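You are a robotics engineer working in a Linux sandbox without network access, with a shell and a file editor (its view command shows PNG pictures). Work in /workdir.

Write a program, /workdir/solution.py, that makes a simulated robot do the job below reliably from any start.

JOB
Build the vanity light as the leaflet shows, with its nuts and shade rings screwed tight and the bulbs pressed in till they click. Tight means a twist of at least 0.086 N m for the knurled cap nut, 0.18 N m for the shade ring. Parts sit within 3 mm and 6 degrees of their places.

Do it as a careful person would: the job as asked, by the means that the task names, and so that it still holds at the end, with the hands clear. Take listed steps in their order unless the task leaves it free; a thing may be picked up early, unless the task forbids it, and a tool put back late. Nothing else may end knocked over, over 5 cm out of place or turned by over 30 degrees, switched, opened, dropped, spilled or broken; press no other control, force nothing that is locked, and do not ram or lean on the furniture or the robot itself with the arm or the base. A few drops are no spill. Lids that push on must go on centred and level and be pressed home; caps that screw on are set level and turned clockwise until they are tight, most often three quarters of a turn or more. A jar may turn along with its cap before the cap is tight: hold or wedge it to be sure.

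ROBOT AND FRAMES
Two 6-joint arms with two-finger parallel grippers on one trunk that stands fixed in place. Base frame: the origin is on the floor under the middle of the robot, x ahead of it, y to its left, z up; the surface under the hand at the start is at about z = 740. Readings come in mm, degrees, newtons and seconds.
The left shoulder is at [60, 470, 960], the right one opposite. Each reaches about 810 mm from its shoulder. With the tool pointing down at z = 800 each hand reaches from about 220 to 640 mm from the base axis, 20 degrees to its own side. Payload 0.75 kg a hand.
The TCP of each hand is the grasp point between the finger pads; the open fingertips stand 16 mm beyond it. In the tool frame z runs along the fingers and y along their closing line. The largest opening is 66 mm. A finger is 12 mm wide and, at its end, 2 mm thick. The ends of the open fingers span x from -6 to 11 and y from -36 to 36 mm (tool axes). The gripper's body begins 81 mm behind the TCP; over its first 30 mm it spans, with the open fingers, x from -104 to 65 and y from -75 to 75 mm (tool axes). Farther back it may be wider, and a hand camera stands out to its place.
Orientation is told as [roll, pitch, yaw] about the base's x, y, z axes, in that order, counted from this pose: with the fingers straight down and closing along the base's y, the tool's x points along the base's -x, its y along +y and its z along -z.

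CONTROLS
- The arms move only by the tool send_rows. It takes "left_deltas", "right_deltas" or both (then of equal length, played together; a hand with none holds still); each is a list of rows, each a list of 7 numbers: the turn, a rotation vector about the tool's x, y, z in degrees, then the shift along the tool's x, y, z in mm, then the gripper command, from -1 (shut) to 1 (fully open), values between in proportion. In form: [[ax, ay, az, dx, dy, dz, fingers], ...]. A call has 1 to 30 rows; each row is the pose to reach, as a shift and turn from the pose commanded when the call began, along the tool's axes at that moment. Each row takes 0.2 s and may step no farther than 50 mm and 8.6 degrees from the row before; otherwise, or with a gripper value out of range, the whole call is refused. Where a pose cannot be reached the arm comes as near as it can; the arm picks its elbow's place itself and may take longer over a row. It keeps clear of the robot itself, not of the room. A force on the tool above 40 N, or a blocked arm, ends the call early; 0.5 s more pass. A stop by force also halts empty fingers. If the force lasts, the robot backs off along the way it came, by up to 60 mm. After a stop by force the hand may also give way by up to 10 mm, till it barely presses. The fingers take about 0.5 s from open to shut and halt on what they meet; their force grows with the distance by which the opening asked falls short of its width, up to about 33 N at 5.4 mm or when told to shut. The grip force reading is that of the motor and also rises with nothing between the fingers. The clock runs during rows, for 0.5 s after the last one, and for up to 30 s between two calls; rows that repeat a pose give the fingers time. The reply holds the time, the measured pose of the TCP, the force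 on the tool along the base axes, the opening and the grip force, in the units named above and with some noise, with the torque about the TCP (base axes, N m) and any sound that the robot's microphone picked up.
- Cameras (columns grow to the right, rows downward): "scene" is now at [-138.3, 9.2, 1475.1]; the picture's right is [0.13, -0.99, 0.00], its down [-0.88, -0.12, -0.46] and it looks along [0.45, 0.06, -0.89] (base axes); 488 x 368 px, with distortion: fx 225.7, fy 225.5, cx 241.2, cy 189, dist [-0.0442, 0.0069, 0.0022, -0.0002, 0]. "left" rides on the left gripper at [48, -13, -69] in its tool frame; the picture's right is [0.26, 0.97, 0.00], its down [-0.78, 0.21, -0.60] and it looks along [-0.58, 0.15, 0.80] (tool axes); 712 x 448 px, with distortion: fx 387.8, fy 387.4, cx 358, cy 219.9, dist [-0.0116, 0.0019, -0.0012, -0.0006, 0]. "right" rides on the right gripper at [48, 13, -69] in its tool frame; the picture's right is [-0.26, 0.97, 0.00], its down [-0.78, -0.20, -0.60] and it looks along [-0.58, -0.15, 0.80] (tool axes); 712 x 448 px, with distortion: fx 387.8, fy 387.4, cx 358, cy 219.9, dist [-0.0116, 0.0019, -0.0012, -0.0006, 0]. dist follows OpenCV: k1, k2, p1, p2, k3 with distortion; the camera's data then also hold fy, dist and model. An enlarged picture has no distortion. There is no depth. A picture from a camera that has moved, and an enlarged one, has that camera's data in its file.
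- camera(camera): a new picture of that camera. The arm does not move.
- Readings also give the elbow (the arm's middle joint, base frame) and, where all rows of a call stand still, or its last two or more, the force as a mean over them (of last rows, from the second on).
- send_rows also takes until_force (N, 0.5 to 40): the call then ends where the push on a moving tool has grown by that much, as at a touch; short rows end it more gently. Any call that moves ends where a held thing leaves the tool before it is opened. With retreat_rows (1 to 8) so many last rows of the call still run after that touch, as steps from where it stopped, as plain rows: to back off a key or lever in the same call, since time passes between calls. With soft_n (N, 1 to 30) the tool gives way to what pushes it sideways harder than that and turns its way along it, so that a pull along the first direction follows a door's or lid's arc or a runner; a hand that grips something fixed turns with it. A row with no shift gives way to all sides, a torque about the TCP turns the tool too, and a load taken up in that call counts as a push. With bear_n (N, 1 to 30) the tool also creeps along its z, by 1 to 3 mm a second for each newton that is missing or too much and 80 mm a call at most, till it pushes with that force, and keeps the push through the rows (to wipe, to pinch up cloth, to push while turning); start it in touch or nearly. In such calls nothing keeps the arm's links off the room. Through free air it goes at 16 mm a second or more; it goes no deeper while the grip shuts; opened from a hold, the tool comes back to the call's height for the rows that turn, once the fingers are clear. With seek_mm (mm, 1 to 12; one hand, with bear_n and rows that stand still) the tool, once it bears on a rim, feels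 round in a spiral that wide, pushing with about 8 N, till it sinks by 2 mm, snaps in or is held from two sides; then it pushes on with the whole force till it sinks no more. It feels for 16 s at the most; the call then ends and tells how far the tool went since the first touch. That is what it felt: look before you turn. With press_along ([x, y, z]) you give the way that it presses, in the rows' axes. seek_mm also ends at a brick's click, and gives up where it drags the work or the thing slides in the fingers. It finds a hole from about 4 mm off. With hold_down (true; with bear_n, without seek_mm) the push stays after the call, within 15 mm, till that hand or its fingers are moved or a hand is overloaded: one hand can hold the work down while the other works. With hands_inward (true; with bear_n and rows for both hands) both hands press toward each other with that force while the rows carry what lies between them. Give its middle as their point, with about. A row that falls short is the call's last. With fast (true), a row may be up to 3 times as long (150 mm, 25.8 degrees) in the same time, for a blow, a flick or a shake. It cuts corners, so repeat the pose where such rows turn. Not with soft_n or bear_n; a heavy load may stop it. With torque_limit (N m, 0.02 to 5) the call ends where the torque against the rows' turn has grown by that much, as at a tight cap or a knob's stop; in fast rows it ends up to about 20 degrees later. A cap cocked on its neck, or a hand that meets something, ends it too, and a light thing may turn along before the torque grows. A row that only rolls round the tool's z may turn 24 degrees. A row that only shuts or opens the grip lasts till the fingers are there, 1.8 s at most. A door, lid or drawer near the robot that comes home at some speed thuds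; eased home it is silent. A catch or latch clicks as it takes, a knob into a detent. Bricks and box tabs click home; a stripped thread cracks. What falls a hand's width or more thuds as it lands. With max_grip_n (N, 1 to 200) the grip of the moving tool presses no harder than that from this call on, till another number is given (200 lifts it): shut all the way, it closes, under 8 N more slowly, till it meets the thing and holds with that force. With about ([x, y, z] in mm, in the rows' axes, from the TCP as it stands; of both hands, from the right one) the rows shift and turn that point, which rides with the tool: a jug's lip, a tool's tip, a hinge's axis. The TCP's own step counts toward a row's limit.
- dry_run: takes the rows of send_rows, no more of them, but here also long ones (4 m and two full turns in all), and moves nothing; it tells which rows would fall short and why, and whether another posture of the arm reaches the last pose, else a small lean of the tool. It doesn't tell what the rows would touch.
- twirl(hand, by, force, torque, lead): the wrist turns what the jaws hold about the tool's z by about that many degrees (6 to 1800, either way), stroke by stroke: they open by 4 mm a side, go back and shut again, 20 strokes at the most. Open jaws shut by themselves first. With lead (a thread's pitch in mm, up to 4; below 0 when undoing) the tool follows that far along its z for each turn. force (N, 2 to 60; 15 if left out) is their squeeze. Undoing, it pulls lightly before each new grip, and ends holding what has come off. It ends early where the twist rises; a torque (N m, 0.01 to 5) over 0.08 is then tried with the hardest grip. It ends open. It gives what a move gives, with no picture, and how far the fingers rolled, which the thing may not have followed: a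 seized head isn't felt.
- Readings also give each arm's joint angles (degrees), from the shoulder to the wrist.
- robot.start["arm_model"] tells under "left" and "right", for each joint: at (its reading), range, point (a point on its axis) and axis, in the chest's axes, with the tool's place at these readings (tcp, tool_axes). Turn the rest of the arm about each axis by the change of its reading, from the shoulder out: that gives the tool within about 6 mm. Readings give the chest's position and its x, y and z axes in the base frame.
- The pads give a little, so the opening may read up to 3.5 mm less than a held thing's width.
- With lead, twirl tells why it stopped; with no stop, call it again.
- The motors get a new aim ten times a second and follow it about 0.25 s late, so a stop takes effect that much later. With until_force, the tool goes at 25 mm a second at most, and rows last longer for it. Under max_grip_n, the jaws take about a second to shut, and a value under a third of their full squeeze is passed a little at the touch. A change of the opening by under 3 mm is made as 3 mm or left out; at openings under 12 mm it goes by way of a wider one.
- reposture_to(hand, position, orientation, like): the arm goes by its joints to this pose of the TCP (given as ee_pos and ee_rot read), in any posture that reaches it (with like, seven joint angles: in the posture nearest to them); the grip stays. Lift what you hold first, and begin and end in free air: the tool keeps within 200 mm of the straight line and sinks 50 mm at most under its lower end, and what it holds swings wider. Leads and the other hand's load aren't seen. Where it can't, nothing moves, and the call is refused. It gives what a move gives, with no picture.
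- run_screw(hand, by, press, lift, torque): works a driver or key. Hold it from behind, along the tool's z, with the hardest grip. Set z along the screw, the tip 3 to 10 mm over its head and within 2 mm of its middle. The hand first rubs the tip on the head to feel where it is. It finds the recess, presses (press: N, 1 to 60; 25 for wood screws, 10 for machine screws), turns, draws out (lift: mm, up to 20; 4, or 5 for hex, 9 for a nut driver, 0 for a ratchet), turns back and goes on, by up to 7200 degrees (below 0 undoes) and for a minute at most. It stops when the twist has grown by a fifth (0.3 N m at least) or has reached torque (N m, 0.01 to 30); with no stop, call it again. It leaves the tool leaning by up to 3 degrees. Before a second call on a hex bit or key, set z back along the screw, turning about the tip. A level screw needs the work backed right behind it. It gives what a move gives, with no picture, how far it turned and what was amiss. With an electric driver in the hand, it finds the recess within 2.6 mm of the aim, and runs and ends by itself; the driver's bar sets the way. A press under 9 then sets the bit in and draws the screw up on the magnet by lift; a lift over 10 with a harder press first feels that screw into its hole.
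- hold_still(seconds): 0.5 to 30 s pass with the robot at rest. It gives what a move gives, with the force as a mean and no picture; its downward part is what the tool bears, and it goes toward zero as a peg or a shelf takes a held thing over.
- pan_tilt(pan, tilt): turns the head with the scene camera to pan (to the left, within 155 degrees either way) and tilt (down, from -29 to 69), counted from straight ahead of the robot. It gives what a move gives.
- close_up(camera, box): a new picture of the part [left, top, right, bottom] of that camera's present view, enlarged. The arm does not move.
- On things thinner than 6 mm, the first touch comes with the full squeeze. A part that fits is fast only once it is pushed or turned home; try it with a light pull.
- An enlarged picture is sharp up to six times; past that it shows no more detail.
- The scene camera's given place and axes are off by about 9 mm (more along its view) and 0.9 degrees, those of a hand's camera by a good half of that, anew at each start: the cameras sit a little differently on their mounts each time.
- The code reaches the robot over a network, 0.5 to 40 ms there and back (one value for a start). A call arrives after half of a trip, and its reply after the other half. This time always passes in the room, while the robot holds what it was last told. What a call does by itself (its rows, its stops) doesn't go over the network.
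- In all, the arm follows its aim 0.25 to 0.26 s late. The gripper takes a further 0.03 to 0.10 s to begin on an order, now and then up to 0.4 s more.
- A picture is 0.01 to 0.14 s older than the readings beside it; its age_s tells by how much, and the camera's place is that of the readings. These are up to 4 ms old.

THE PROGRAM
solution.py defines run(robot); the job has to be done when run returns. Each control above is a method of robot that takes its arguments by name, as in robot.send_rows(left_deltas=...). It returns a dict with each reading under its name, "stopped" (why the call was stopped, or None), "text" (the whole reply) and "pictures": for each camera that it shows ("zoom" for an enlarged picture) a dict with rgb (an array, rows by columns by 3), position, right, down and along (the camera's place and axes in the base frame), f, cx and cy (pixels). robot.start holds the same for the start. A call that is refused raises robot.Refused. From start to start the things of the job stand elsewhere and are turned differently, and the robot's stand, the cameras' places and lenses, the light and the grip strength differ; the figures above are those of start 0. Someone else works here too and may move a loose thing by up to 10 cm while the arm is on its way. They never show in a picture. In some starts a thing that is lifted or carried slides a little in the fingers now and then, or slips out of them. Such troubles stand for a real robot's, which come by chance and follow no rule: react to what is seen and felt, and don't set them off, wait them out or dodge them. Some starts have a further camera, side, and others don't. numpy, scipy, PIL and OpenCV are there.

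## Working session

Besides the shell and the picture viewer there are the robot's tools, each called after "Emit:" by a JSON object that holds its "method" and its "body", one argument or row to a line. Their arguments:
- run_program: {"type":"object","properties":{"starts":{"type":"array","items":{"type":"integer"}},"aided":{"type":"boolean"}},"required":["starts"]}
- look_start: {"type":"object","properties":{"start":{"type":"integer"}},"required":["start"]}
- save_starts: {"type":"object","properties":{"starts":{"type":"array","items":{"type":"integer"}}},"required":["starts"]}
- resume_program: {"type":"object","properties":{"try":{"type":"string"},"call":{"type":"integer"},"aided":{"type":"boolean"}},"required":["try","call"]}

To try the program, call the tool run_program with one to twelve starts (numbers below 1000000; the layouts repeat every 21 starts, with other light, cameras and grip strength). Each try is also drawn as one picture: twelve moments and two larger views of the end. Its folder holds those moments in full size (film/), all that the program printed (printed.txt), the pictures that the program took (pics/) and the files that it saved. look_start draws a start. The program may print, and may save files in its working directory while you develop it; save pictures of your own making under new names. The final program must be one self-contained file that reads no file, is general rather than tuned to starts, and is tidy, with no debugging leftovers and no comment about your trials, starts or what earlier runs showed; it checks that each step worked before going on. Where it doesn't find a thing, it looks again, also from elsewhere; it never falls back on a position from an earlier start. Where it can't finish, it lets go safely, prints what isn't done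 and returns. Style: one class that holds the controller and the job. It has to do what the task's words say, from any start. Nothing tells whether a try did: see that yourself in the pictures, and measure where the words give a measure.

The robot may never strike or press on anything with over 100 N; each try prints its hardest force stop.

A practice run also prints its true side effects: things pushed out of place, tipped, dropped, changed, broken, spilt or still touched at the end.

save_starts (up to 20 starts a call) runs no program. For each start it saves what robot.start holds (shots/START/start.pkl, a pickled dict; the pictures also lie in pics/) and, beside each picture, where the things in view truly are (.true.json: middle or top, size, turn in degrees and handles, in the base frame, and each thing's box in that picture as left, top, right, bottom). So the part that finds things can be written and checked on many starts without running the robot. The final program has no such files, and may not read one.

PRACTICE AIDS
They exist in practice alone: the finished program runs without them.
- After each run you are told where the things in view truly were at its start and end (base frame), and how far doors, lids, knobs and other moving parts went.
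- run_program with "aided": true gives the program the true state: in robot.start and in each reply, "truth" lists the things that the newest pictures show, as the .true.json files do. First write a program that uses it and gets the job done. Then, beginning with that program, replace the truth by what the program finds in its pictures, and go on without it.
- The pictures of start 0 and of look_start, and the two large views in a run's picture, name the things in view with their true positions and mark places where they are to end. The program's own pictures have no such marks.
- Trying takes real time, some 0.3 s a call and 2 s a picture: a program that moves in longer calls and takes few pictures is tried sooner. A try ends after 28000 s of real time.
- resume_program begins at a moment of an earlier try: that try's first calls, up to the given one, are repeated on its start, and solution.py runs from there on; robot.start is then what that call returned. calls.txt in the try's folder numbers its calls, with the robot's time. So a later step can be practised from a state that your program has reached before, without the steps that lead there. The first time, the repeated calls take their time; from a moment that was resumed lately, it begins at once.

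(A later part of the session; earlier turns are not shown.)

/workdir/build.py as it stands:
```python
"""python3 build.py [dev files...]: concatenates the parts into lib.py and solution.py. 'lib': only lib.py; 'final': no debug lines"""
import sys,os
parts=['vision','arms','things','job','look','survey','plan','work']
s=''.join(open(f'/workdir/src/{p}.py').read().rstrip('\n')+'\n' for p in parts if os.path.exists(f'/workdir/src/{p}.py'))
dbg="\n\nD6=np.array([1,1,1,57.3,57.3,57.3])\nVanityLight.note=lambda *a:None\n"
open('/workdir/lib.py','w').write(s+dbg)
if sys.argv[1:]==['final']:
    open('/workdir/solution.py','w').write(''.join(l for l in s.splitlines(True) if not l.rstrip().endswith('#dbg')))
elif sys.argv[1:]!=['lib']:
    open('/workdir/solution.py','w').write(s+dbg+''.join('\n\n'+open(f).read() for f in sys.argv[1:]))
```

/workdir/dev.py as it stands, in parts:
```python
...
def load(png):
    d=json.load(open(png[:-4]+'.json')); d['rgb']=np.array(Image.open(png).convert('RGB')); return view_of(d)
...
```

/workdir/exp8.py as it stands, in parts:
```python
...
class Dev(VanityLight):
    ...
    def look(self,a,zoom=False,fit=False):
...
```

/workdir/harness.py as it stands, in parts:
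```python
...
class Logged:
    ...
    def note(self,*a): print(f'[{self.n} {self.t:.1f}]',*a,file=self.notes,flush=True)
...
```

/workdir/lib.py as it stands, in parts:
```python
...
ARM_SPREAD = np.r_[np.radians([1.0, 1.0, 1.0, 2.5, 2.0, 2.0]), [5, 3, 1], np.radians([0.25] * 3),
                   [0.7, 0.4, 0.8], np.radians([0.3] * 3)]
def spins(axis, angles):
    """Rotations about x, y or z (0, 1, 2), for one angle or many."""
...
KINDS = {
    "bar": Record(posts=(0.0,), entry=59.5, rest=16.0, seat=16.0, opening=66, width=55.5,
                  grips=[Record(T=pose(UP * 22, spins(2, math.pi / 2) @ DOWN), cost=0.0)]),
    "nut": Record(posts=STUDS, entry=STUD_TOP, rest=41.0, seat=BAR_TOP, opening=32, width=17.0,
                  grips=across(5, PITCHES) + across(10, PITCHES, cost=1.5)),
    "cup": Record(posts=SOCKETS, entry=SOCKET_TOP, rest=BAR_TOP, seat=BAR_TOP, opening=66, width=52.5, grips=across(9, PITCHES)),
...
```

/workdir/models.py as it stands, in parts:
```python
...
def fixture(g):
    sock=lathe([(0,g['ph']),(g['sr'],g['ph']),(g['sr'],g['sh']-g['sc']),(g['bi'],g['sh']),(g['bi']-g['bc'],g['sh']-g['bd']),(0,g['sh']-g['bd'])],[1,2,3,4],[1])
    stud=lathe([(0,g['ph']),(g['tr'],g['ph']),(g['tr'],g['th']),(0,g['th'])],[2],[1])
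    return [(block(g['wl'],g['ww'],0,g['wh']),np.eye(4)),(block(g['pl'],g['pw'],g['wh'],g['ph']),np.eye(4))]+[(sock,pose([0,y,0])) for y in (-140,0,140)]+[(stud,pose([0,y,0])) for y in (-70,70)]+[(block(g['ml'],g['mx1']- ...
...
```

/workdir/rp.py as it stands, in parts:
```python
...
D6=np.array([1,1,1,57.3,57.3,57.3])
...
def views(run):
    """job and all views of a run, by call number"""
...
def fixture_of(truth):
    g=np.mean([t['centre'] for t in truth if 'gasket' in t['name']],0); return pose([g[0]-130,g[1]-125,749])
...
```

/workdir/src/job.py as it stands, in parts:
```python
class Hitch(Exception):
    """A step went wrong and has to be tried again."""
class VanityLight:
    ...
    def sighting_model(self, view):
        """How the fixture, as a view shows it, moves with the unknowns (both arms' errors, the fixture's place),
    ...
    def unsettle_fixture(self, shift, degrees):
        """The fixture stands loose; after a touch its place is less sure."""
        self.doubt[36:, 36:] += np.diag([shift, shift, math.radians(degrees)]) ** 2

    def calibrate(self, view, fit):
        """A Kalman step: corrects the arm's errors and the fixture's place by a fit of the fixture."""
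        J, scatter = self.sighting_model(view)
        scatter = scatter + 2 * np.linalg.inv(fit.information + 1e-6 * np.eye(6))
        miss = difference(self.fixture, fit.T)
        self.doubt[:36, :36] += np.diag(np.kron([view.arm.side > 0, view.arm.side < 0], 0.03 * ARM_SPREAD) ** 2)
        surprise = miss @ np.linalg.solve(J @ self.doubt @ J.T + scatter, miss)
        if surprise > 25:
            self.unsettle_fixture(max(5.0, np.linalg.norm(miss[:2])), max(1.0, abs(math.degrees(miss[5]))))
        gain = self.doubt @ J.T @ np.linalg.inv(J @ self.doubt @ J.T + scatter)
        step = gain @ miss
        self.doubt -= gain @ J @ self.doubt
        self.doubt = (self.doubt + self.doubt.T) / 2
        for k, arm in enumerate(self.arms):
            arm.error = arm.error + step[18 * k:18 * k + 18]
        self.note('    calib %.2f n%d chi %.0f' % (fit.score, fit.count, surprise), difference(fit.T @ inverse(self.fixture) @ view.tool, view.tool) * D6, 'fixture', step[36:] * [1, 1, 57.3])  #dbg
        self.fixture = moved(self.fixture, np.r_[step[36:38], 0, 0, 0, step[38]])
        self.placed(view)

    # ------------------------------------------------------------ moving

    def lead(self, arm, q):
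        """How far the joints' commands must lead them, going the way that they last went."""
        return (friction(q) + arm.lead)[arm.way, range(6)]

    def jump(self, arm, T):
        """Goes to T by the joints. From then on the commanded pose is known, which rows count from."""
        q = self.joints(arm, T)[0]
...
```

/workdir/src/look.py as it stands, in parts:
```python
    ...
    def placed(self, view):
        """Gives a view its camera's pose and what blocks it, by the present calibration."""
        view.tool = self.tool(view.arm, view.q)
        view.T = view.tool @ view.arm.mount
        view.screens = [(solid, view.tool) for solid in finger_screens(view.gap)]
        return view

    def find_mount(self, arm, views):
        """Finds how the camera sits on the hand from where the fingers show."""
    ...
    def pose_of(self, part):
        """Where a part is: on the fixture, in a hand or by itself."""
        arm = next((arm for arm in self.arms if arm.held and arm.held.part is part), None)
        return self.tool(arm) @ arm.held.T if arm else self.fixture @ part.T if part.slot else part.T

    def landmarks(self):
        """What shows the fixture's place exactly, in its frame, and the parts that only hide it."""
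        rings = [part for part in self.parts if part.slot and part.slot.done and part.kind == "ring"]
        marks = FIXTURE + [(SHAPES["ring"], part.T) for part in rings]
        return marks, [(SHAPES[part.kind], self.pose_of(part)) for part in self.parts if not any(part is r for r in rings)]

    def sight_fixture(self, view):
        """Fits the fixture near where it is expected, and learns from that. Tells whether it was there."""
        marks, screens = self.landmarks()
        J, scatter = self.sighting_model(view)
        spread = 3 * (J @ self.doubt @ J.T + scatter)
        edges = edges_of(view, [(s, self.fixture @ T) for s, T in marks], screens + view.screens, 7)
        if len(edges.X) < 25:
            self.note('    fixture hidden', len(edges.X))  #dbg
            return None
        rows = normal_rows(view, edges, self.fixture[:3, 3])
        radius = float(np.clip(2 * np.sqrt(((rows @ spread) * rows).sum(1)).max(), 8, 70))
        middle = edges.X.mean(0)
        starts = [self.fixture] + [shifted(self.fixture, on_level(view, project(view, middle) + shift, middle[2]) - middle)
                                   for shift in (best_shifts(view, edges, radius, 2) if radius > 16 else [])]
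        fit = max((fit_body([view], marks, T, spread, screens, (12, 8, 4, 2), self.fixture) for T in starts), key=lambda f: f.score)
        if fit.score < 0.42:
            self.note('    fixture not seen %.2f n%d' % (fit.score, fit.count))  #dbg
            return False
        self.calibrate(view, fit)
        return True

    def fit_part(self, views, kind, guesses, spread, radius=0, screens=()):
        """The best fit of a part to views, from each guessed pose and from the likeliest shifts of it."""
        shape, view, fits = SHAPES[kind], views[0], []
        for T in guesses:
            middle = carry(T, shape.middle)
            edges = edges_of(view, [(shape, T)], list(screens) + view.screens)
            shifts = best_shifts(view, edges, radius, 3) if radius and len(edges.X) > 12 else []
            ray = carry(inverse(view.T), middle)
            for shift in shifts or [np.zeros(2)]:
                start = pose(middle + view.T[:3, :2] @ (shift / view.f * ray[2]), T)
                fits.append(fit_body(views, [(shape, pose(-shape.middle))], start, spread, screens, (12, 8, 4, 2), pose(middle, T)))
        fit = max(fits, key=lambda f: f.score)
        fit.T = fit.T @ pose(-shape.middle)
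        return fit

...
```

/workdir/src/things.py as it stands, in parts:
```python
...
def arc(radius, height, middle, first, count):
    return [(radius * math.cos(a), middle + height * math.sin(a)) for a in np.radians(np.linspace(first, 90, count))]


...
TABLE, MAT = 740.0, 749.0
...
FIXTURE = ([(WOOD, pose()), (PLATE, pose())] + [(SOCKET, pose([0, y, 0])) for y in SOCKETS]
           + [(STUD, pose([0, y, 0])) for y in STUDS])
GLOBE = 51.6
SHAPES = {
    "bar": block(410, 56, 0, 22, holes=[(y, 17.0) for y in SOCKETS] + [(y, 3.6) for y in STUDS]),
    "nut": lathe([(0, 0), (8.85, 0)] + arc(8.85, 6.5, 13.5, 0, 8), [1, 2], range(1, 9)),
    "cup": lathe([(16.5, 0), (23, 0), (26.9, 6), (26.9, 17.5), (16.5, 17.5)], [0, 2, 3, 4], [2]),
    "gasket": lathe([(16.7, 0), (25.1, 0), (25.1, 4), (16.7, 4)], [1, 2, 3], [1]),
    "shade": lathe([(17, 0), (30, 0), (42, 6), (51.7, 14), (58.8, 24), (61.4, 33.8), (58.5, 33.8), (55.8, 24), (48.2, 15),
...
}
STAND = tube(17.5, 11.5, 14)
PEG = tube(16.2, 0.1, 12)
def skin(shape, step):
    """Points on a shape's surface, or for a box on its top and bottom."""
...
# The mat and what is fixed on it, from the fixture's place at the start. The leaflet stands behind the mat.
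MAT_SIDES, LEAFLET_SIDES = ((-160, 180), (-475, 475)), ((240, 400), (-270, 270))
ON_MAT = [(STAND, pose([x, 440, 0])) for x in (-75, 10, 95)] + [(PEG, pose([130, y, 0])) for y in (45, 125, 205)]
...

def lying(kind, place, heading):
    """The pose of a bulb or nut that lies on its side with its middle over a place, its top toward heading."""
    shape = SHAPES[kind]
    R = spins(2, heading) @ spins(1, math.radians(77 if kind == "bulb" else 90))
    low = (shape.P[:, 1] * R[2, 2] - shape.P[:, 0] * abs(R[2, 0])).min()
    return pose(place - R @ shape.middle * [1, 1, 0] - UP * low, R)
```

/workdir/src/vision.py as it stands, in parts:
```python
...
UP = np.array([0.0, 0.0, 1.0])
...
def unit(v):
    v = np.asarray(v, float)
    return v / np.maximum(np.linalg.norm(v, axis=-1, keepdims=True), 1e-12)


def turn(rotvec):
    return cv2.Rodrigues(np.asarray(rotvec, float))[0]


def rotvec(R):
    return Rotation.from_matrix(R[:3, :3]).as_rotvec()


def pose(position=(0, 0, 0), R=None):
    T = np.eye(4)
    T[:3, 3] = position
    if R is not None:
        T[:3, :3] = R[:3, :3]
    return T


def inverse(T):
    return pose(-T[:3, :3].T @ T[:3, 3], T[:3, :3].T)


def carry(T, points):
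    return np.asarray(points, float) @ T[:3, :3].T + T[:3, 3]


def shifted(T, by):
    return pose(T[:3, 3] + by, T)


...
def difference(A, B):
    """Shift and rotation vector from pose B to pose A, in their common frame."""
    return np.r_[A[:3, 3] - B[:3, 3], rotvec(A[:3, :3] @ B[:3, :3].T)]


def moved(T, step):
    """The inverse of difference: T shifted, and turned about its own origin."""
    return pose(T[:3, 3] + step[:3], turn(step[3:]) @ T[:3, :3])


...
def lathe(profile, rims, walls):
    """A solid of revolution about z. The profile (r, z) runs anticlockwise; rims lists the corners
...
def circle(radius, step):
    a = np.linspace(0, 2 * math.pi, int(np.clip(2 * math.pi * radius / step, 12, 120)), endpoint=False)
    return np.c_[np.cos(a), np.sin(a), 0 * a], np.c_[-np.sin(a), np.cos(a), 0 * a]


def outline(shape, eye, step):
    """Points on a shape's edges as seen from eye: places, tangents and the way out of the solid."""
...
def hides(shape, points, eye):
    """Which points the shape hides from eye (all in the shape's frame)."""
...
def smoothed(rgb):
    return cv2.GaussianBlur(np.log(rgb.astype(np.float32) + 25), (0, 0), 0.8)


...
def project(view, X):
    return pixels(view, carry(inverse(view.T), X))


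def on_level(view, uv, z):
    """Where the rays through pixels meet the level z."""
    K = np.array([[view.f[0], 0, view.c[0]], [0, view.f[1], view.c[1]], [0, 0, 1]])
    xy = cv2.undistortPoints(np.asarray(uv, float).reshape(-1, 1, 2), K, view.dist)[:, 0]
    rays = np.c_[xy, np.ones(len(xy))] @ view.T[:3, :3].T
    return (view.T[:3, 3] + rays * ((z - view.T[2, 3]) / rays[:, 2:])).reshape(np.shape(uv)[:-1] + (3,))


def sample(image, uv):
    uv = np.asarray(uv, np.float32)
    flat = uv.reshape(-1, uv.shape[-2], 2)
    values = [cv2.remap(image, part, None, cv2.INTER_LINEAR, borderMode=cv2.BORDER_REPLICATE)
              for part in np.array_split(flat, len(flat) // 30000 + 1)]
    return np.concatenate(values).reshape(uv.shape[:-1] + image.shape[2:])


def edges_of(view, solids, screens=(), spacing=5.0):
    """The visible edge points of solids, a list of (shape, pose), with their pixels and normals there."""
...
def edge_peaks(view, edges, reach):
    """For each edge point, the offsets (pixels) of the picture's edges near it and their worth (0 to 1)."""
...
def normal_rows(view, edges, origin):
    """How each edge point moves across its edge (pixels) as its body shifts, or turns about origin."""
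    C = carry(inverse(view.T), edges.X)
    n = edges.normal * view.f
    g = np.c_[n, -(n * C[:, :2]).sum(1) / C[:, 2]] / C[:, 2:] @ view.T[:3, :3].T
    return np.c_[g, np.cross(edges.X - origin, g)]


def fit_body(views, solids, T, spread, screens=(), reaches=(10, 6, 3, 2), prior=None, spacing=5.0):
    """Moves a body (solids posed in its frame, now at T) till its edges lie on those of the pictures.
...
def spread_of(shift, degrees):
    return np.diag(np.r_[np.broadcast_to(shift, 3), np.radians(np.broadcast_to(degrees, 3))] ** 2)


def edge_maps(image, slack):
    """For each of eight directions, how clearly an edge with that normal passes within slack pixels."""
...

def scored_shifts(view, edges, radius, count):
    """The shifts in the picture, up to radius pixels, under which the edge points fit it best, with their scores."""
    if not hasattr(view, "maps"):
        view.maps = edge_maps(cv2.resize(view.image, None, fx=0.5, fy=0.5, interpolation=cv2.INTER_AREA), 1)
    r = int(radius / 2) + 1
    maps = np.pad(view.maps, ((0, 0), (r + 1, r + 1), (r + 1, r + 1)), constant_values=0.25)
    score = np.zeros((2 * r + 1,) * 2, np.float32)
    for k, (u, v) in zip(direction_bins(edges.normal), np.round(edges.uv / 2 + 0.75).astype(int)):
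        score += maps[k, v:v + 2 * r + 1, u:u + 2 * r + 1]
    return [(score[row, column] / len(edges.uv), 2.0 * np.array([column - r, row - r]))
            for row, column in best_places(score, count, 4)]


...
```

View /workdir/m1.png

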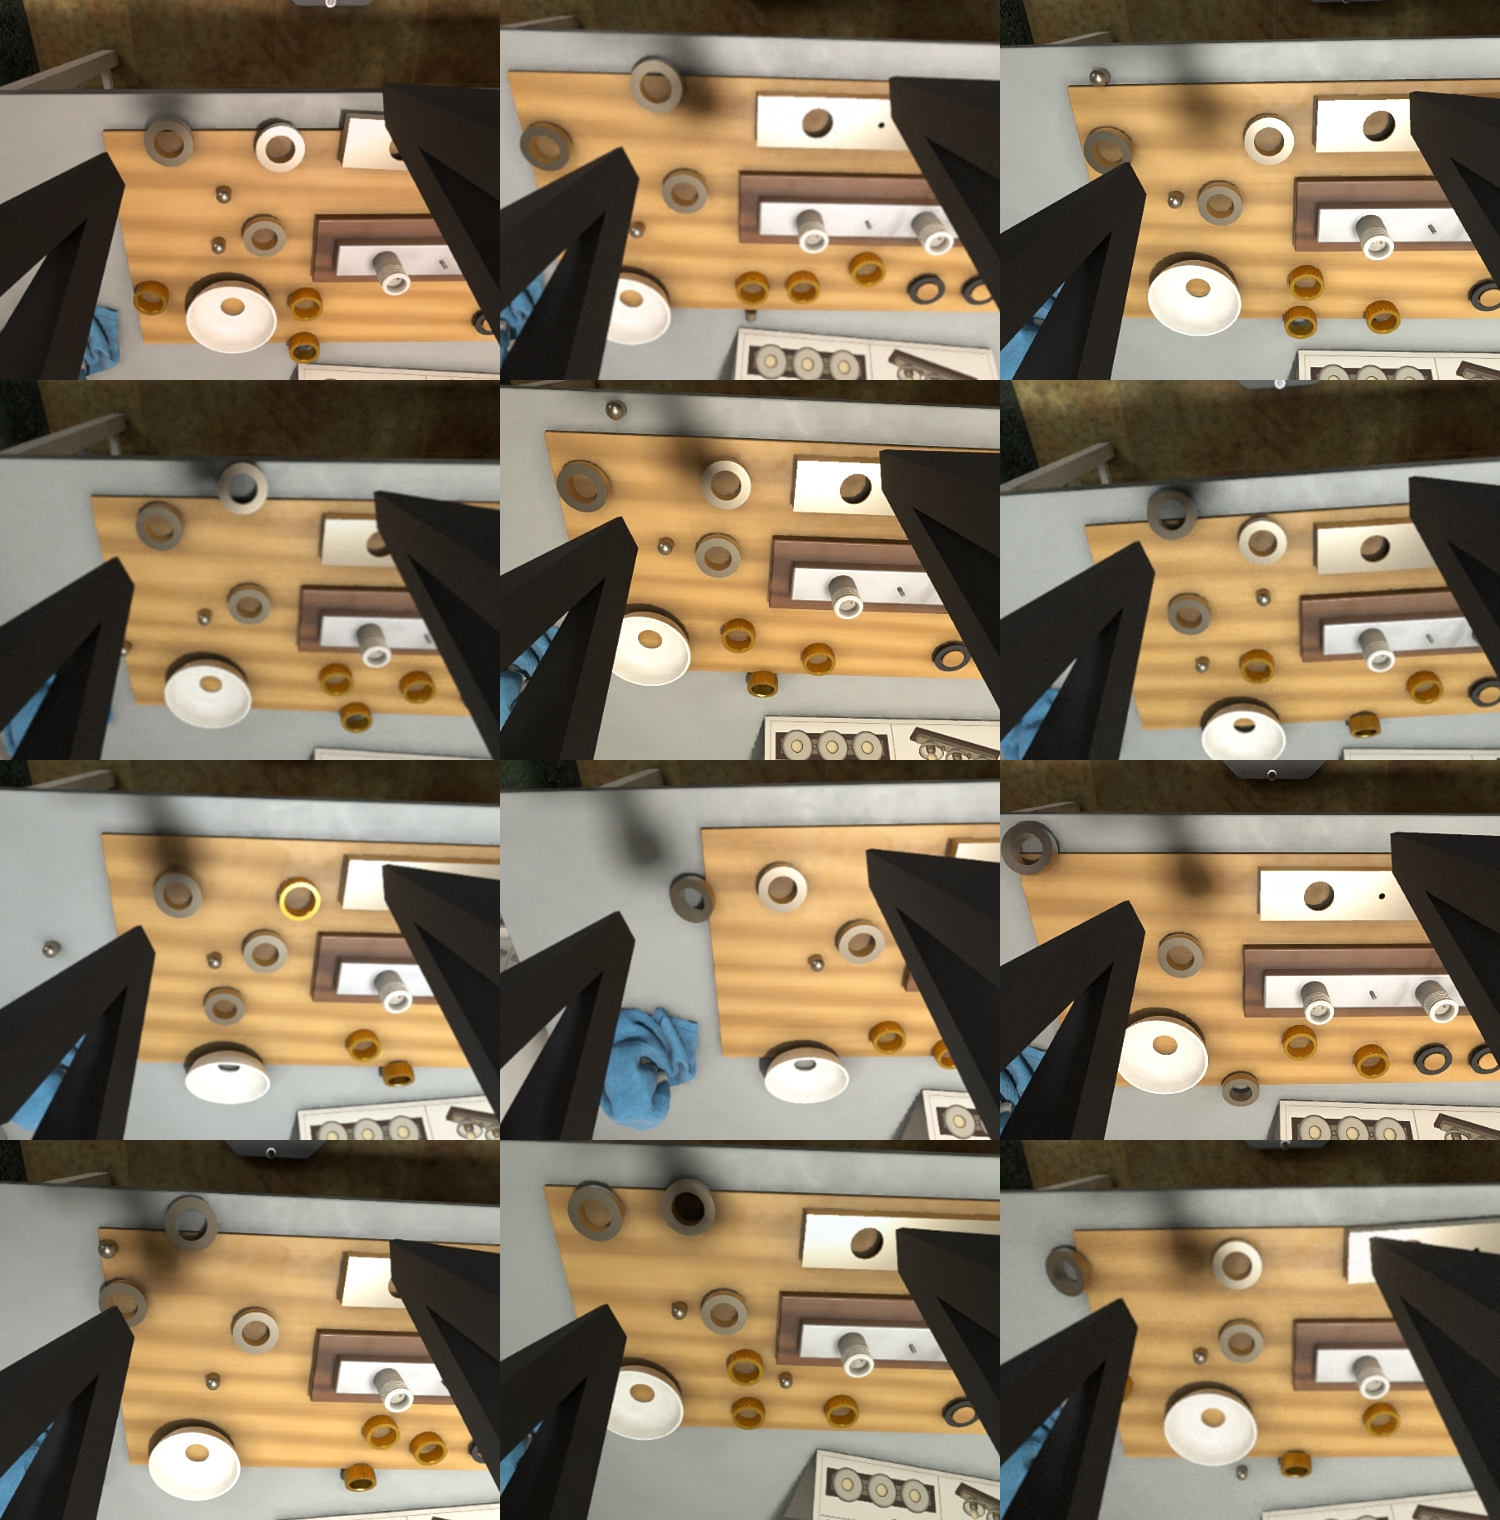

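```bash
cd /workdir; python3 - <<'E'
import re
p='src/job.py'; s=open(p).read()
a=s.index('    def calibrate(self, view, fit):'); b=s.index('    # ------------------------------------------------------------ moving')
s=s[:a]+'''    def calibrate(self, view, fit):
        """An iterated Kalman step: corrects the arm's errors and the fixture's place by a fit of the fixture."""
        seen, total, blur = inverse(view.tool) @ fit.T, np.zeros(39), 2 * np.linalg.inv(fit.information + 1e-6 * np.eye(6))
        self.doubt[:36, :36] += np.diag(np.kron([view.arm.side > 0, view.arm.side < 0], 0.03 * ARM_SPREAD) ** 2)
        J, scatter = self.sighting_model(view)
        miss = difference(self.fixture, fit.T)
        surprise = miss @ np.linalg.solve(J @ self.doubt @ J.T + scatter + blur, miss)
        if surprise > 25:
            self.unsettle_fixture(max(5.0, np.linalg.norm(miss[:2])), max(1.0, abs(math.degrees(miss[5]))))
        told = difference(fit.T @ inverse(self.fixture) @ view.tool, view.tool) * D6  #dbg
        for _ in range(3):
            J, scatter = self.sighting_model(view)
            gain = self.doubt @ J.T @ np.linalg.inv(J @ self.doubt @ J.T + scatter + blur)
            step = gain @ (difference(self.fixture, view.tool @ seen) + J @ total) - total
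            total += step
            for k, arm in enumerate(self.arms):
                arm.error = arm.error + step[18 * k:18 * k + 18]
            self.fixture = moved(self.fixture, np.r_[step[36:38], 0, 0, 0, step[38]])
            self.placed(view)
        self.doubt -= gain @ J @ self.doubt
        self.doubt = (self.doubt + self.doubt.T) / 2
        self.note('    calib %.2f n%d chi %.0f' % (fit.score, fit.count, surprise), told, 'fixture', total[36:] * [1, 1, 57.3])  #dbg

'''+s[b:]
open(p,'w').write(s)

p='src/look.py'; s=open(p).read()
a=s.index('    def sight_fixture(self, view):'); b=s.index('    def fit_part(')
s=s[:a]+'''    def fit_fixture(self, view, guesses, spread, radius):
        """The best fit of the fixture within radius pixels of any guessed pose, or None if it is out of sight."""
        marks, screens = self.landmarks()
        starts = []
        for T in guesses:
            edges = edges_of(view, [(shape, T @ P) for shape, P in marks], screens + view.screens, 7)
            if len(edges.X) >= 25:
                middle, share = edges.X.mean(0), min(1, len(edges.X) / 200) ** 0.3
                starts += [(score * share, shifted(T, on_level(view, project(view, middle) + shift, middle[2]) - middle), T)
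                           for score, shift in (scored_shifts(view, edges, radius, 2) if radius > 16 else [(1, 0)])]
        fits = [fit_body([view], marks, start, spread, screens, (12, 8, 4, 2), T)
                for _, start, T in sorted(starts, key=lambda start: -start[0])[:4]]
        return max(fits, key=lambda fit: fit.score * min(1, fit.count / 200) ** 0.3, default=None)

    def sight_fixture(self, view, least=25):
        """Fits the fixture near where it is expected, and learns from that. Tells whether it was there,
        or None if too little of it is in sight."""
        J, scatter = self.sighting_model(view)
        spread = 3 * (J @ self.doubt @ J.T + scatter)
        edges = edges_of(view, [(shape, self.fixture @ T) for shape, T in FIXTURE], view.screens, 10)
        rows = normal_rows(view, edges, self.fixture[:3, 3])
        radius = min(2 * math.sqrt(((rows @ spread) * rows).sum(1).max(initial=0)), 70)
        yaws = (0, -0.05, 0.05) if spread[5, 5] > 0.04 ** 2 else (0,)
        fit = self.fit_fixture(view, [moved(self.fixture, [0, 0, 0, 0, 0, yaw]) for yaw in yaws], spread, radius)
        if fit is None or fit.count < least:
            self.note('    fixture hidden')  #dbg
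            return None
        if fit.score < 0.42:
            self.note('    fixture not seen %.2f n%d' % (fit.score, fit.count))  #dbg
            return False
        self.calibrate(view, fit)
        return True

'''+s[b:]
open(p,'w').write(s)
E
cat > src/survey.py <<'E'

    # ------------------------------------------------------------ finding the things

    def find_fixture(self, views):
        """Finds the fixture with no knowledge of its place, and calibrates the arms that see it."""
        guesses = [pose([x, y, MAT], spins(2, yaw)) for x in (430, 510) for y in range(-100, 501, 75) for yaw in (-0.06, 0, 0.06)]
        fits = [(self.fit_fixture(view, guesses, spread_of(25, 4), 45), view) for view in views]
        fits = sorted(((fit, view) for fit, view in fits if fit), key=lambda pair: -pair[0].score * min(1, pair[0].count / 300) ** 0.5)
        if not fits or fits[0][0].score < 0.5 or fits[0][0].count < 150:
            raise Hitch("the fixture was not found")
        fit, view = fits[0]
        self.fixture = pose([*fit.T[:2, 3], MAT], spins(2, rotvec(fit.T)[2]))
        self.calibrate(view, fit)
        for _, view in fits[1:]:
            self.sight_fixture(self.placed(view), least=100)
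        self.mat = self.fixture

    def past_mat(self, place):
        """How far a place lies beyond the mat's nearest edge (below zero on the mat), and the way out there."""
        x, y, _ = carry(inverse(self.mat), place)
        (x0, x1), (y0, y1) = MAT_SIDES
        beyond = [x - x1, y - y1, x0 - x, y0 - y]
        return max(beyond), self.mat[:3, :3] @ spins(2, np.argmax(beyond) * math.pi / 2)[:, 0]

    def rests(self, kind, place, slack):
        """The ways in which a part may rest with its middle (a bulb's globe) within slack of a place."""
        beyond, out = self.past_mat(place)
        foot, shape = np.r_[place[:2], MAT if beyond < 0 else TABLE], SHAPES[kind]
        if kind == "bar":
            return [pose(foot, self.mat[:3, :3] @ spins(2, yaw)) for yaw in np.radians([0, -5, 5, -10, 10])]
        if kind == "bulb":
            return [lying(kind, foot, heading) for heading in np.arange(24) * math.pi / 12]
        if kind == "gasket" and any(s is PEG and np.linalg.norm(carry(self.mat, T[:3, 3]) - foot) < 12 + slack for s, T in ON_MAT):
            return [pose(foot + UP * 8)]
        poses, radius = [pose(foot)], shape.P[1, 0]
        if kind == "nut":
            return poses + [lying(kind, foot, heading) for heading in np.arange(8) * math.pi / 4]
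        if -6 - slack < beyond < radius + 6 + slack:
            tilt = math.atan2(MAT - TABLE, radius + np.clip(beyond, 0.2 * radius, 0.8 * radius))
            R = turn(np.cross(UP, out) * tilt)
            poses.append(pose([*(place - R @ shape.middle)[:2], TABLE + radius * math.sin(tilt)], R))
        return poses

    def in_the_way(self, parts):
        """The solids of the fixture, of the stands and of these parts."""
        return ([(shape, self.fixture @ T) for shape, T in FIXTURE] + [(shape, self.mat @ T) for shape, T in ON_MAT if shape is STAND]
                + [(SHAPES[part.kind], self.pose_of(part)) for part in parts])

    def open_ground(self, view, screens):
        """A copy of a view whose edge maps hold only what shows on the open table, and a mask of that."""
        maps = view_maps(view)
        uv = np.stack(np.meshgrid(*(np.arange(0, n, 4.0) for n in view.size)), -1)
        X = on_level(view, uv, MAT + 4).reshape(-1, 3)
        own = carry(inverse(self.mat), X)
        free = inside(own, TABLE_SIDES) & ~inside(own, LEAFLET_SIDES) & (carry(inverse(view.T), X)[:, 2] > 0)
        for shape, T in screens + view.screens:
            free[free] = ~hides(shape, carry(inverse(T), X[free]), carry(inverse(T), view.T[:3, 3]))
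        free = cv2.erode(cv2.resize(free.reshape(uv.shape[:2]).astype(np.uint8), maps.shape[:0:-1]), np.ones((3, 3), np.uint8)) > 0
        return Record(**{**vars(view), "maps": np.where(free, maps, np.float32(0.25)), "free": free})

    def glimpses(self, view, kind):
        """Where a view of the open ground may show a part of this kind: pairs of score and place."""
        shape, found, r = BALL if kind == "bulb" else SHAPES[kind], [], 44
        busy = cv2.boxFilter((view.maps.max(0) > 0.6).astype(np.float32), -1, (r + 8, r + 8), normalize=False)
        for v in range(r, view.size[1], 2 * r - 6):
            for u in range(r, view.size[0], 2 * r - 6):
                place = on_level(view, [u, v], MAT + 10)
                if busy[v // 2, u // 2] < 12 or not inside(carry(inverse(self.mat), place), TABLE_SIDES, 60):
                    continue
                poses = self.rests(kind, place, 1.4 * r * np.linalg.norm(place - view.T[:3, 3]) / view.f[0])
                for T in poses[:1] if kind in ("nut", "bulb") else poses:
                    middle = carry(T, shape.middle)
                    edges = edges_of(view, [(shape, T)])
                    if len(edges.X) > (120 if kind == "bar" else 12):
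                        found += [(score, on_level(view, project(view, middle) + shift, middle[2]))
                                  for score, shift in scored_shifts(view, edges, r, 2) if score > 0.45]
        return found

    def examine(self, view, kind, place, screens):
        """Fits a part that was glimpsed at a place. The fit's worth also counts its colour and how much of it shows."""
        shape, poses = SHAPES[kind], self.rests(kind, place, 10)
        if len(poses) > 2:
            rough = [edges_of(view, [(shape, T)], screens + view.screens) for T in poses]
            scores = [edge_peaks(view, edges, 4)[1].max(1).mean() if len(edges.X) > 8 else 0 for edges in rough]
            poses = poses[:kind == "nut"] + [poses[k] for k in np.argsort(scores)[-3:]]
        fit = self.fit_part([view], kind, poses, self.spread_at_rest(kind, place), screens=screens, reaches=(6, 4, 2))
        fit.kind, fit.view, fit.place = kind, view, carry(fit.T, shape.middle)
        whole = len(outline(shape, carry(inverse(fit.T), view.T[:3, 3]), 5 * np.linalg.norm(fit.place - view.T[:3, 3]) / view.f[0])[0])
        fit.share, fit.colour = fit.count / whole, colour_of(view, shape, fit.T, screens + view.screens)
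        return fit

    def spread_at_rest(self, kind, place, shift=10.0):
        """How far a resting part's pose may be from a guess."""
        edge = -15 < self.past_mat(place)[0] < 40
        tilt = 7 if edge or kind == "bulb" else 1.5
        return spread_of([shift, shift, 4 if edge else 2.5], [tilt, tilt, 4 if kind == "bar" else 15])
E
python3 - <<'E'
p='/workdir/src/vision.py'; s=open(p).read()
s=s.replace('''def scored_shifts(view, edges, radius, count):
    """The shifts in the picture, up to radius pixels, under which the edge points fit it best, with their scores."""
    if not hasattr(view, "maps"):
        view.maps = edge_maps(cv2.resize(view.image, None, fx=0.5, fy=0.5, interpolation=cv2.INTER_AREA), 1)
    r = int(radius / 2) + 1
    maps = np.pad(view.maps, ((0, 0), (r + 1, r + 1), (r + 1, r + 1)), constant_values=0.25)
''','''def view_maps(view):
    """The edge maps of a view, at half its size."""
    if not hasattr(view, "maps"):
        view.maps = edge_maps(cv2.resize(view.image, None, fx=0.5, fy=0.5, interpolation=cv2.INTER_AREA), 1)
    return view.maps


def scored_shifts(view, edges, radius, count):
    """The shifts in the picture, up to radius pixels, under which the edge points fit it best, with their scores."""
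    r = int(radius / 2) + 1
    maps = np.pad(view_maps(view), ((0, 0), (r + 1, r + 1), (r + 1, r + 1)), constant_values=0.25)
''')
open(p,'w').write(s)
p='/workdir/src/look.py'; s=open(p).read()
s=s.replace("radius=0, screens=()):","radius=0, screens=(), reaches=(12, 8, 4, 2)):").replace("start, spread, screens, (12, 8, 4, 2), pose(middle, T)))","start, spread, screens, reaches, pose(middle, T)))")
open(p,'w').write(s)
p='/workdir/src/things.py'; s=open(p).read()
s=s.replace('''STAND = tube''','''BALL = lathe(arc(22.5, 22.5, GLOBE, -90, 13), [], range(12))
STAND = tube''')
s=s.replace('''MAT_SIDES, LEAFLET_SIDES = ((-160, 180), (-475, 475)), ((240, 400), (-270, 270))''','''MAT_SIDES, LEAFLET_SIDES, TABLE_SIDES = ((-160, 180), (-475, 475)), ((240, 400), (-270, 270)), ((-215, 330), (-700, 700))''')
a=s.index('def lying(')
s=s[:a]+'''def inside(X, sides, margin=0.0):
    (x0, x1), (y0, y1) = sides
    return (X[..., 0] > x0 - margin) & (X[..., 0] < x1 + margin) & (X[..., 1] > y0 - margin) & (X[..., 1] < y1 + margin)


def lying(kind, place, heading):
    """The pose of a nut, or of a bulb, that lies on its side over a place with its top toward heading."""
    shape, over = SHAPES[kind], BALL if kind == "bulb" else SHAPES[kind]
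    R = spins(2, heading) @ spins(1, math.radians(77 if kind == "bulb" else 90))
    low = (shape.P[:, 1] * R[2, 2] - shape.P[:, 0] * abs(R[2, 0])).min()
    return pose(place - R @ over.middle * [1, 1, 0] - UP * low, R)


def colour_of(view, shape, T, screens):
    """A solid's lightness against what is round it, and its yellowness, both as logarithms."""
    eye = view.T[:3, 3]
    X = carry(T, skin(shape, shape.size / 5))
    X = X + 0.8 * unit(eye - X)
    around = carry(T, shape.middle) + circle(shape.size, 3)[0] @ view.T[:3, :3].T * (1.15 * shape.size + 4)
    colours = []
    for points, solids in ((X, [(shape, T)] + screens), (around, view.screens)):
        uv = project(view, points)
        keep = (uv > 0).all(1) & (uv < view.size - 1).all(1)
        for solid, P in solids:
            keep[keep] = ~hides(solid, carry(inverse(P), points[keep]), carry(inverse(P), eye))
        colours.append(np.median(sample(view.image, uv[keep]), 0) if keep.any() else np.zeros(3))
    return np.array([colours[0][1] - colours[1][1], colours[0][0] - colours[0][2]])
'''
open(p,'w').write(s)
E
python3 build.py lib
cat > sv.py <<'E'
"""dev: survey replay"""
from rp import *
NAMES={'bar':'cover bar','nut':'cap nut','cup':'socket cup','gasket':'gasket','shade':'dish','ring':'shade ring','bulb':'bulb'}
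ALL=pickle.load(open('/workdir/alltruth.pkl','rb'))
def get(s,fresh=False):
    f=f'/tmp/sv{s}.pkl'
    if fresh or not os.path.exists(f):
        job,V,truth=views(f'008_start{s}'); job.note=print; t=time.time()
        B=[v for v in V.values() if not v.zoom]
        for a in job.arms: print('mount %.2f'%job.find_mount(a,[v for v in B if v.arm is a]))
        for v in B: job.placed(v)
        job.find_fixture(B); print(s,'fixture off',job.fixture[:3,3]-fixture_of(truth)[:3,3],np.degrees(rotvec(job.fixture)[2]).round(1),'%.1fs'%(time.time()-t))
        for v in V.values(): job.placed(v); v.__dict__.pop('maps',None); v.__dict__.pop('image')
        job.robot=job.reply=None; del job.note
        pickle.dump((job,V),open(f,'wb'))
    job,V=pickle.load(open(f,'rb'))
    for v in V.values(): v.image=smoothed(v.rgb)
    return job,V,ALL[s]
STARTS=(3,4,5,6,7,9,10,11,12,13,17,19)
if __name__=='__main__':
    for s in map(int,sys.argv[1:]): get(s,True)
E
export OMP_NUM_THREADS=1 OPENBLAS_NUM_THREADS=1; (python3 sv.py 3 4 5 6 7 9 > /tmp/a.txt 2>&1 & python3 sv.py 10 11 12 13 17 19 > /tmp/b.txt 2>&1; wait); cat /tmp/a.txt /tmp/b.txt | cut -c1-150
```

```text
mount 0.80
mount 0.76
    calib 0.88 n401 chi 1 [-7.    8.34  1.48 -1.38 -1.16 -0.  ] fixture [-9.59 11.26 -0.01]
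    calib 0.85 n333 chi 2 [13.71  6.12  2.7  -0.29 -1.17  2.34] fixture [ 7.25 11.67  1.75]
    calib 0.80 n178 chi 1 [ 2.26  0.42  0.29 -0.26 -0.03  0.05] fixture [0.26 1.15 0.46]
    calib 0.83 n134 chi 0 [-3.44  0.05  0.54  0.23  0.1   0.05] fixture [-1.97  0.84  0.3 ]
    fixture hidden
    fixture hidden
3 fixture off [-1.8   2.88  0.  ] 0.2 3.4s
mount 0.80
mount 0.76
    calib 0.87 n432 chi 1 [14.7   0.88  1.19 -0.14  2.37 -0.  ] fixture [22.07  2.13  0.26]
    calib 0.81 n290 chi 0 [-3.24 -4.59  0.53 -0.53 -0.04 -1.2 ] fixture [-1.73 -3.98 -0.65]
    calib 0.80 n140 chi 2 [-7.95 -2.41  0.75  0.09  0.43  0.25] fixture [-1.79  0.32  1.05]
    calib 0.76 n130 chi 0 [ 0.41  0.95  1.01 -0.22 -0.01 -0.2 ] fixture [0.45 0.39 0.13]
    fixture hidden
    fixture hidden
4 fixture off [ 3.67 -0.29  0.  ] -0.2 2.7s
mount 0.83
mount 0.78
    calib 0.89 n370 chi 0 [-5.16 -7.28  0.93  1.2  -0.85  0.  ] fixture [-7.4  -9.79  0.07]
    calib 0.87 n266 chi 3 [ 3.11 -6.72  3.99 -2.42  3.12 -2.51] fixture [ 7.71 -5.99 -1.42]
    calib 0.84 n204 chi 1 [ 1.69 -4.24 -2.35  0.39 -0.1   0.41] fixture [ 0.18 -0.02  0.31]
    fixture hidden
    fixture hidden
    fixture hidden
5 fixture off [2.78 2.67 0.  ] -0.1 3.0s
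mount 0.87
mount 0.77
    calib 0.87 n417 chi 1 [11.17 11.31  1.37 -1.83  1.81  0.  ] fixture [16.74 17.73  0.35]
    calib 0.84 n227 chi 4 [17.94  2.51 -1.62  0.06 -0.08 -0.  ] fixture [  0.54 -14.28  -3.47]
    calib 0.72 n169 chi 3 [-12.47  -2.51   1.13   3.64   1.03  -1.02] fixture [-4.21 -7.24 -0.88]
    fixture hidden
    fixture hidden
    fixture hidden
6 fixture off [-0.06  2.66  0.  ] 0.2 2.9s
mount 0.81
mount 0.80
    calib 0.88 n373 chi 1 [10.06  0.28  2.21 -0.05  1.63 -0.  ] fixture [15.71 -0.11 -0.39]
    calib 0.87 n306 chi 6 [-19.41  -0.74   6.04  -2.4    4.48   1.79] fixture [-4.52  6.81  1.2 ]
    calib 0.86 n209 chi 2 [ 4.92 -3.33 -2.05  0.56  0.13  0.33] fixture [1.83 1.57 0.81]
    fixture hidden
    fixture hidden
    fixture hidden
7 fixture off [6.72 2.64 0.  ] -0.1 3.0s
mount 0.85
mount 0.73
    calib 0.83 n399 chi 1 [-0.38 -9.31  1.52  1.51 -0.06  0.  ] fixture [ -0.56 -14.84  -0.16]
    calib 0.80 n251 chi 3 [10.44  2.11 -1.71  0.24  0.23 -0.16] fixture [-1.87 -9.08 -2.03]
    calib 0.77 n204 chi 4 [ 4.55 -2.8  -3.62 -0.17 -1.14  4.84] fixture [3.   5.65 0.84]
    fixture hidden
    fixture hidden
    fixture hidden
9 fixture off [4.77 4.96 0.  ] 0.9 2.9s
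mount 0.79
mount 0.80
    calib 0.85 n362 chi 1 [ 9.62 -7.93  2.31  1.29  1.57  0.  ] fixture [ 14.18 -12.59   0.08]
    calib 0.83 n345 chi 3 [15.43  1.34 -0.84  0.11 -0.19 -0.  ] fixture [  3.13 -10.3   -3.1 ]
    calib 0.77 n141 chi 2 [-7.29  4.11  5.1  -1.18  1.6  -2.93] fixture [-2.01 -3.48 -0.56]
    fixture hidden
    fixture hidden
    fixture hidden
10 fixture off [ 4.42 -0.68  0.  ] -0.3 2.7s
mount 0.81
mount 0.82
    calib 0.87 n301 chi 2 [-14.22  15.01  -0.61  -2.47  -2.34   0.  ] fixture [-19.49  21.73  -0.13]
    calib 0.86 n431 chi 1 [ 0.19  0.74 -0.8   0.56 -0.07 -0.04] fixture [-2.32 -1.45 -0.4 ]
    calib 0.82 n150 chi 0 [-0.71 -0.64  1.09  0.3  -0.02  0.02] fixture [-0.26  0.53  0.09]
    fixture hidden
    fixture hidden
    fixture hidden
11 fixture off [-10.87  -1.42   0.  ] -0.4 2.7s
mount 0.85
mount 0.80
    calib 0.89 n425 chi 0 [-9.33 -2.87  0.26  0.47 -1.54 -0.  ] fixture [-13.87  -5.56  -0.21]
    calib 0.88 n291 chi 7 [32.11  4.17 -2.15 -0.71 -3.14  6.03] fixture [11.41 16.48  4.01]
    calib 0.83 n142 chi 2 [-10.56  -0.17   0.21   0.29   0.27   0.1 ] fixture [-3.65  1.56  1.32]
    calib 0.80 n131 chi 0 [ 0.53  1.32  0.23 -0.31 -0.04 -0.15] fixture [0.37 0.47 0.13]
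    fixture hidden
    fixture hidden
12 fixture off [ 0.77 -4.61  0.  ] -0.4 2.8s
mount 0.81
mount 0.78
    calib 0.88 n310 chi 4 [ 0.08 27.68 -2.09 -4.66  0.01  0.  ] fixture [ 3.7  44.53  0.99]
    calib 0.87 n421 chi 3 [-7.99 -2.34  2.57 -0.24 -0.06  0.15] fixture [-7.49 -9.14 -1.71]
    calib 0.82 n154 chi 4 [-9.45  1.11  0.55 -1.66 -2.89 -4.11] fixture [-5.26 -7.65 -1.2 ]
    fixture hidden
    fixture hidden
    fixture hidden
13 fixture off [-1.49  4.7   0.  ] -0.0 3.2s
mount 0.88
mount 0.79
    calib 0.87 n413 chi 1 [ 9.19 10.68  0.64 -1.73  1.48  0.  ] fixture [13.88 16.64  0.33]
    calib 0.82 n204 chi 6 [ -3.77 -12.28  -1.     1.04   4.14  -2.32] fixture [ 1.18 -8.91 -0.95]
    calib 0.81 n176 chi 0 [-1.61  1.79 -0.75  0.    0.1  -0.  ] fixture [-1.77  0.88  0.26]
    fixture hidden
    fixture hidden
    fixture hidden
17 fixture off [ 2.5  -3.28  0.  ] -0.2 3.0s
mount 0.88
mount 0.78
    calib 0.85 n391 chi 2 [ 4.01 21.19  0.66 -3.44  0.65 -0.  ] fixture [ 6.84 31.53  0.4 ]
    calib 0.83 n157 chi 2 [-4.57  2.1  -2.7  -0.18  0.54 -0.08] fixture [-1.74  0.45  0.97]
    calib 0.79 n160 chi 3 [ 4.31 -6.19 -2.34  2.34 -1.3   1.65] fixture [ 0.62 -0.5   0.1 ]
    fixture hidden
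    fixture hidden
    fixture hidden
19 fixture off [-2.52  2.88  0.  ] 0.6 2.9s
```

```bash
cd /workdir; cat > sv2.py <<'E'
from sv import *
for s in map(int,sys.argv[1:]):
    job,V,truth=get(s); t=time.time(); out=[]; screens=job.in_the_way([]); tg=0
    for n,v in V.items():
        g=job.open_ground(v,screens)
        for kind in KINDS:
            if kind in('bar','shade') and v.zoom or kind=='nut' and not v.zoom: continue
            t1=time.time(); G=sorted(job.glimpses(g,kind),key=lambda x:-x[0]); tg+=time.time()-t1; seen=[]
            for sc,p in G:
                if any(np.linalg.norm((p-q)[:2])<12 for q in seen) or len(seen)>=8: continue
                seen.append(p); f=job.examine(v,kind,p,screens); del f.view; f.n=n; f.zoom=v.zoom; f.rough=sc; out.append(f)
    print(s,len(out),'%.1f s, glimpses %.1f'%(time.time()-t,tg)); pickle.dump(out,open(f'/tmp/cand{s}.pkl','wb'))
E
export OMP_NUM_THREADS=1 OPENBLAS_NUM_THREADS=1; (python3 sv2.py 3 4 5 6 7 9 > /tmp/a.txt 2>&1 & python3 sv2.py 10 11 12 13 17 19 > /tmp/b.txt 2>&1; wait); cat /tmp/a.txt /tmp/b.txt | cut -c1-150
```

```text
3 510 37.7 s, glimpses 10.8
4 537 44.7 s, glimpses 14.1
5 530 43.2 s, glimpses 12.8
6 546 40.9 s, glimpses 11.8
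7 546 47.4 s, glimpses 13.1
9 540 45.8 s, glimpses 12.4
10 560 48.7 s, glimpses 15.6
11 545 47.1 s, glimpses 13.7
12 561 45.4 s, glimpses 14.3
13 536 44.5 s, glimpses 12.6
17 545 45.5 s, glimpses 13.1
19 543 49.4 s, glimpses 14.4
```

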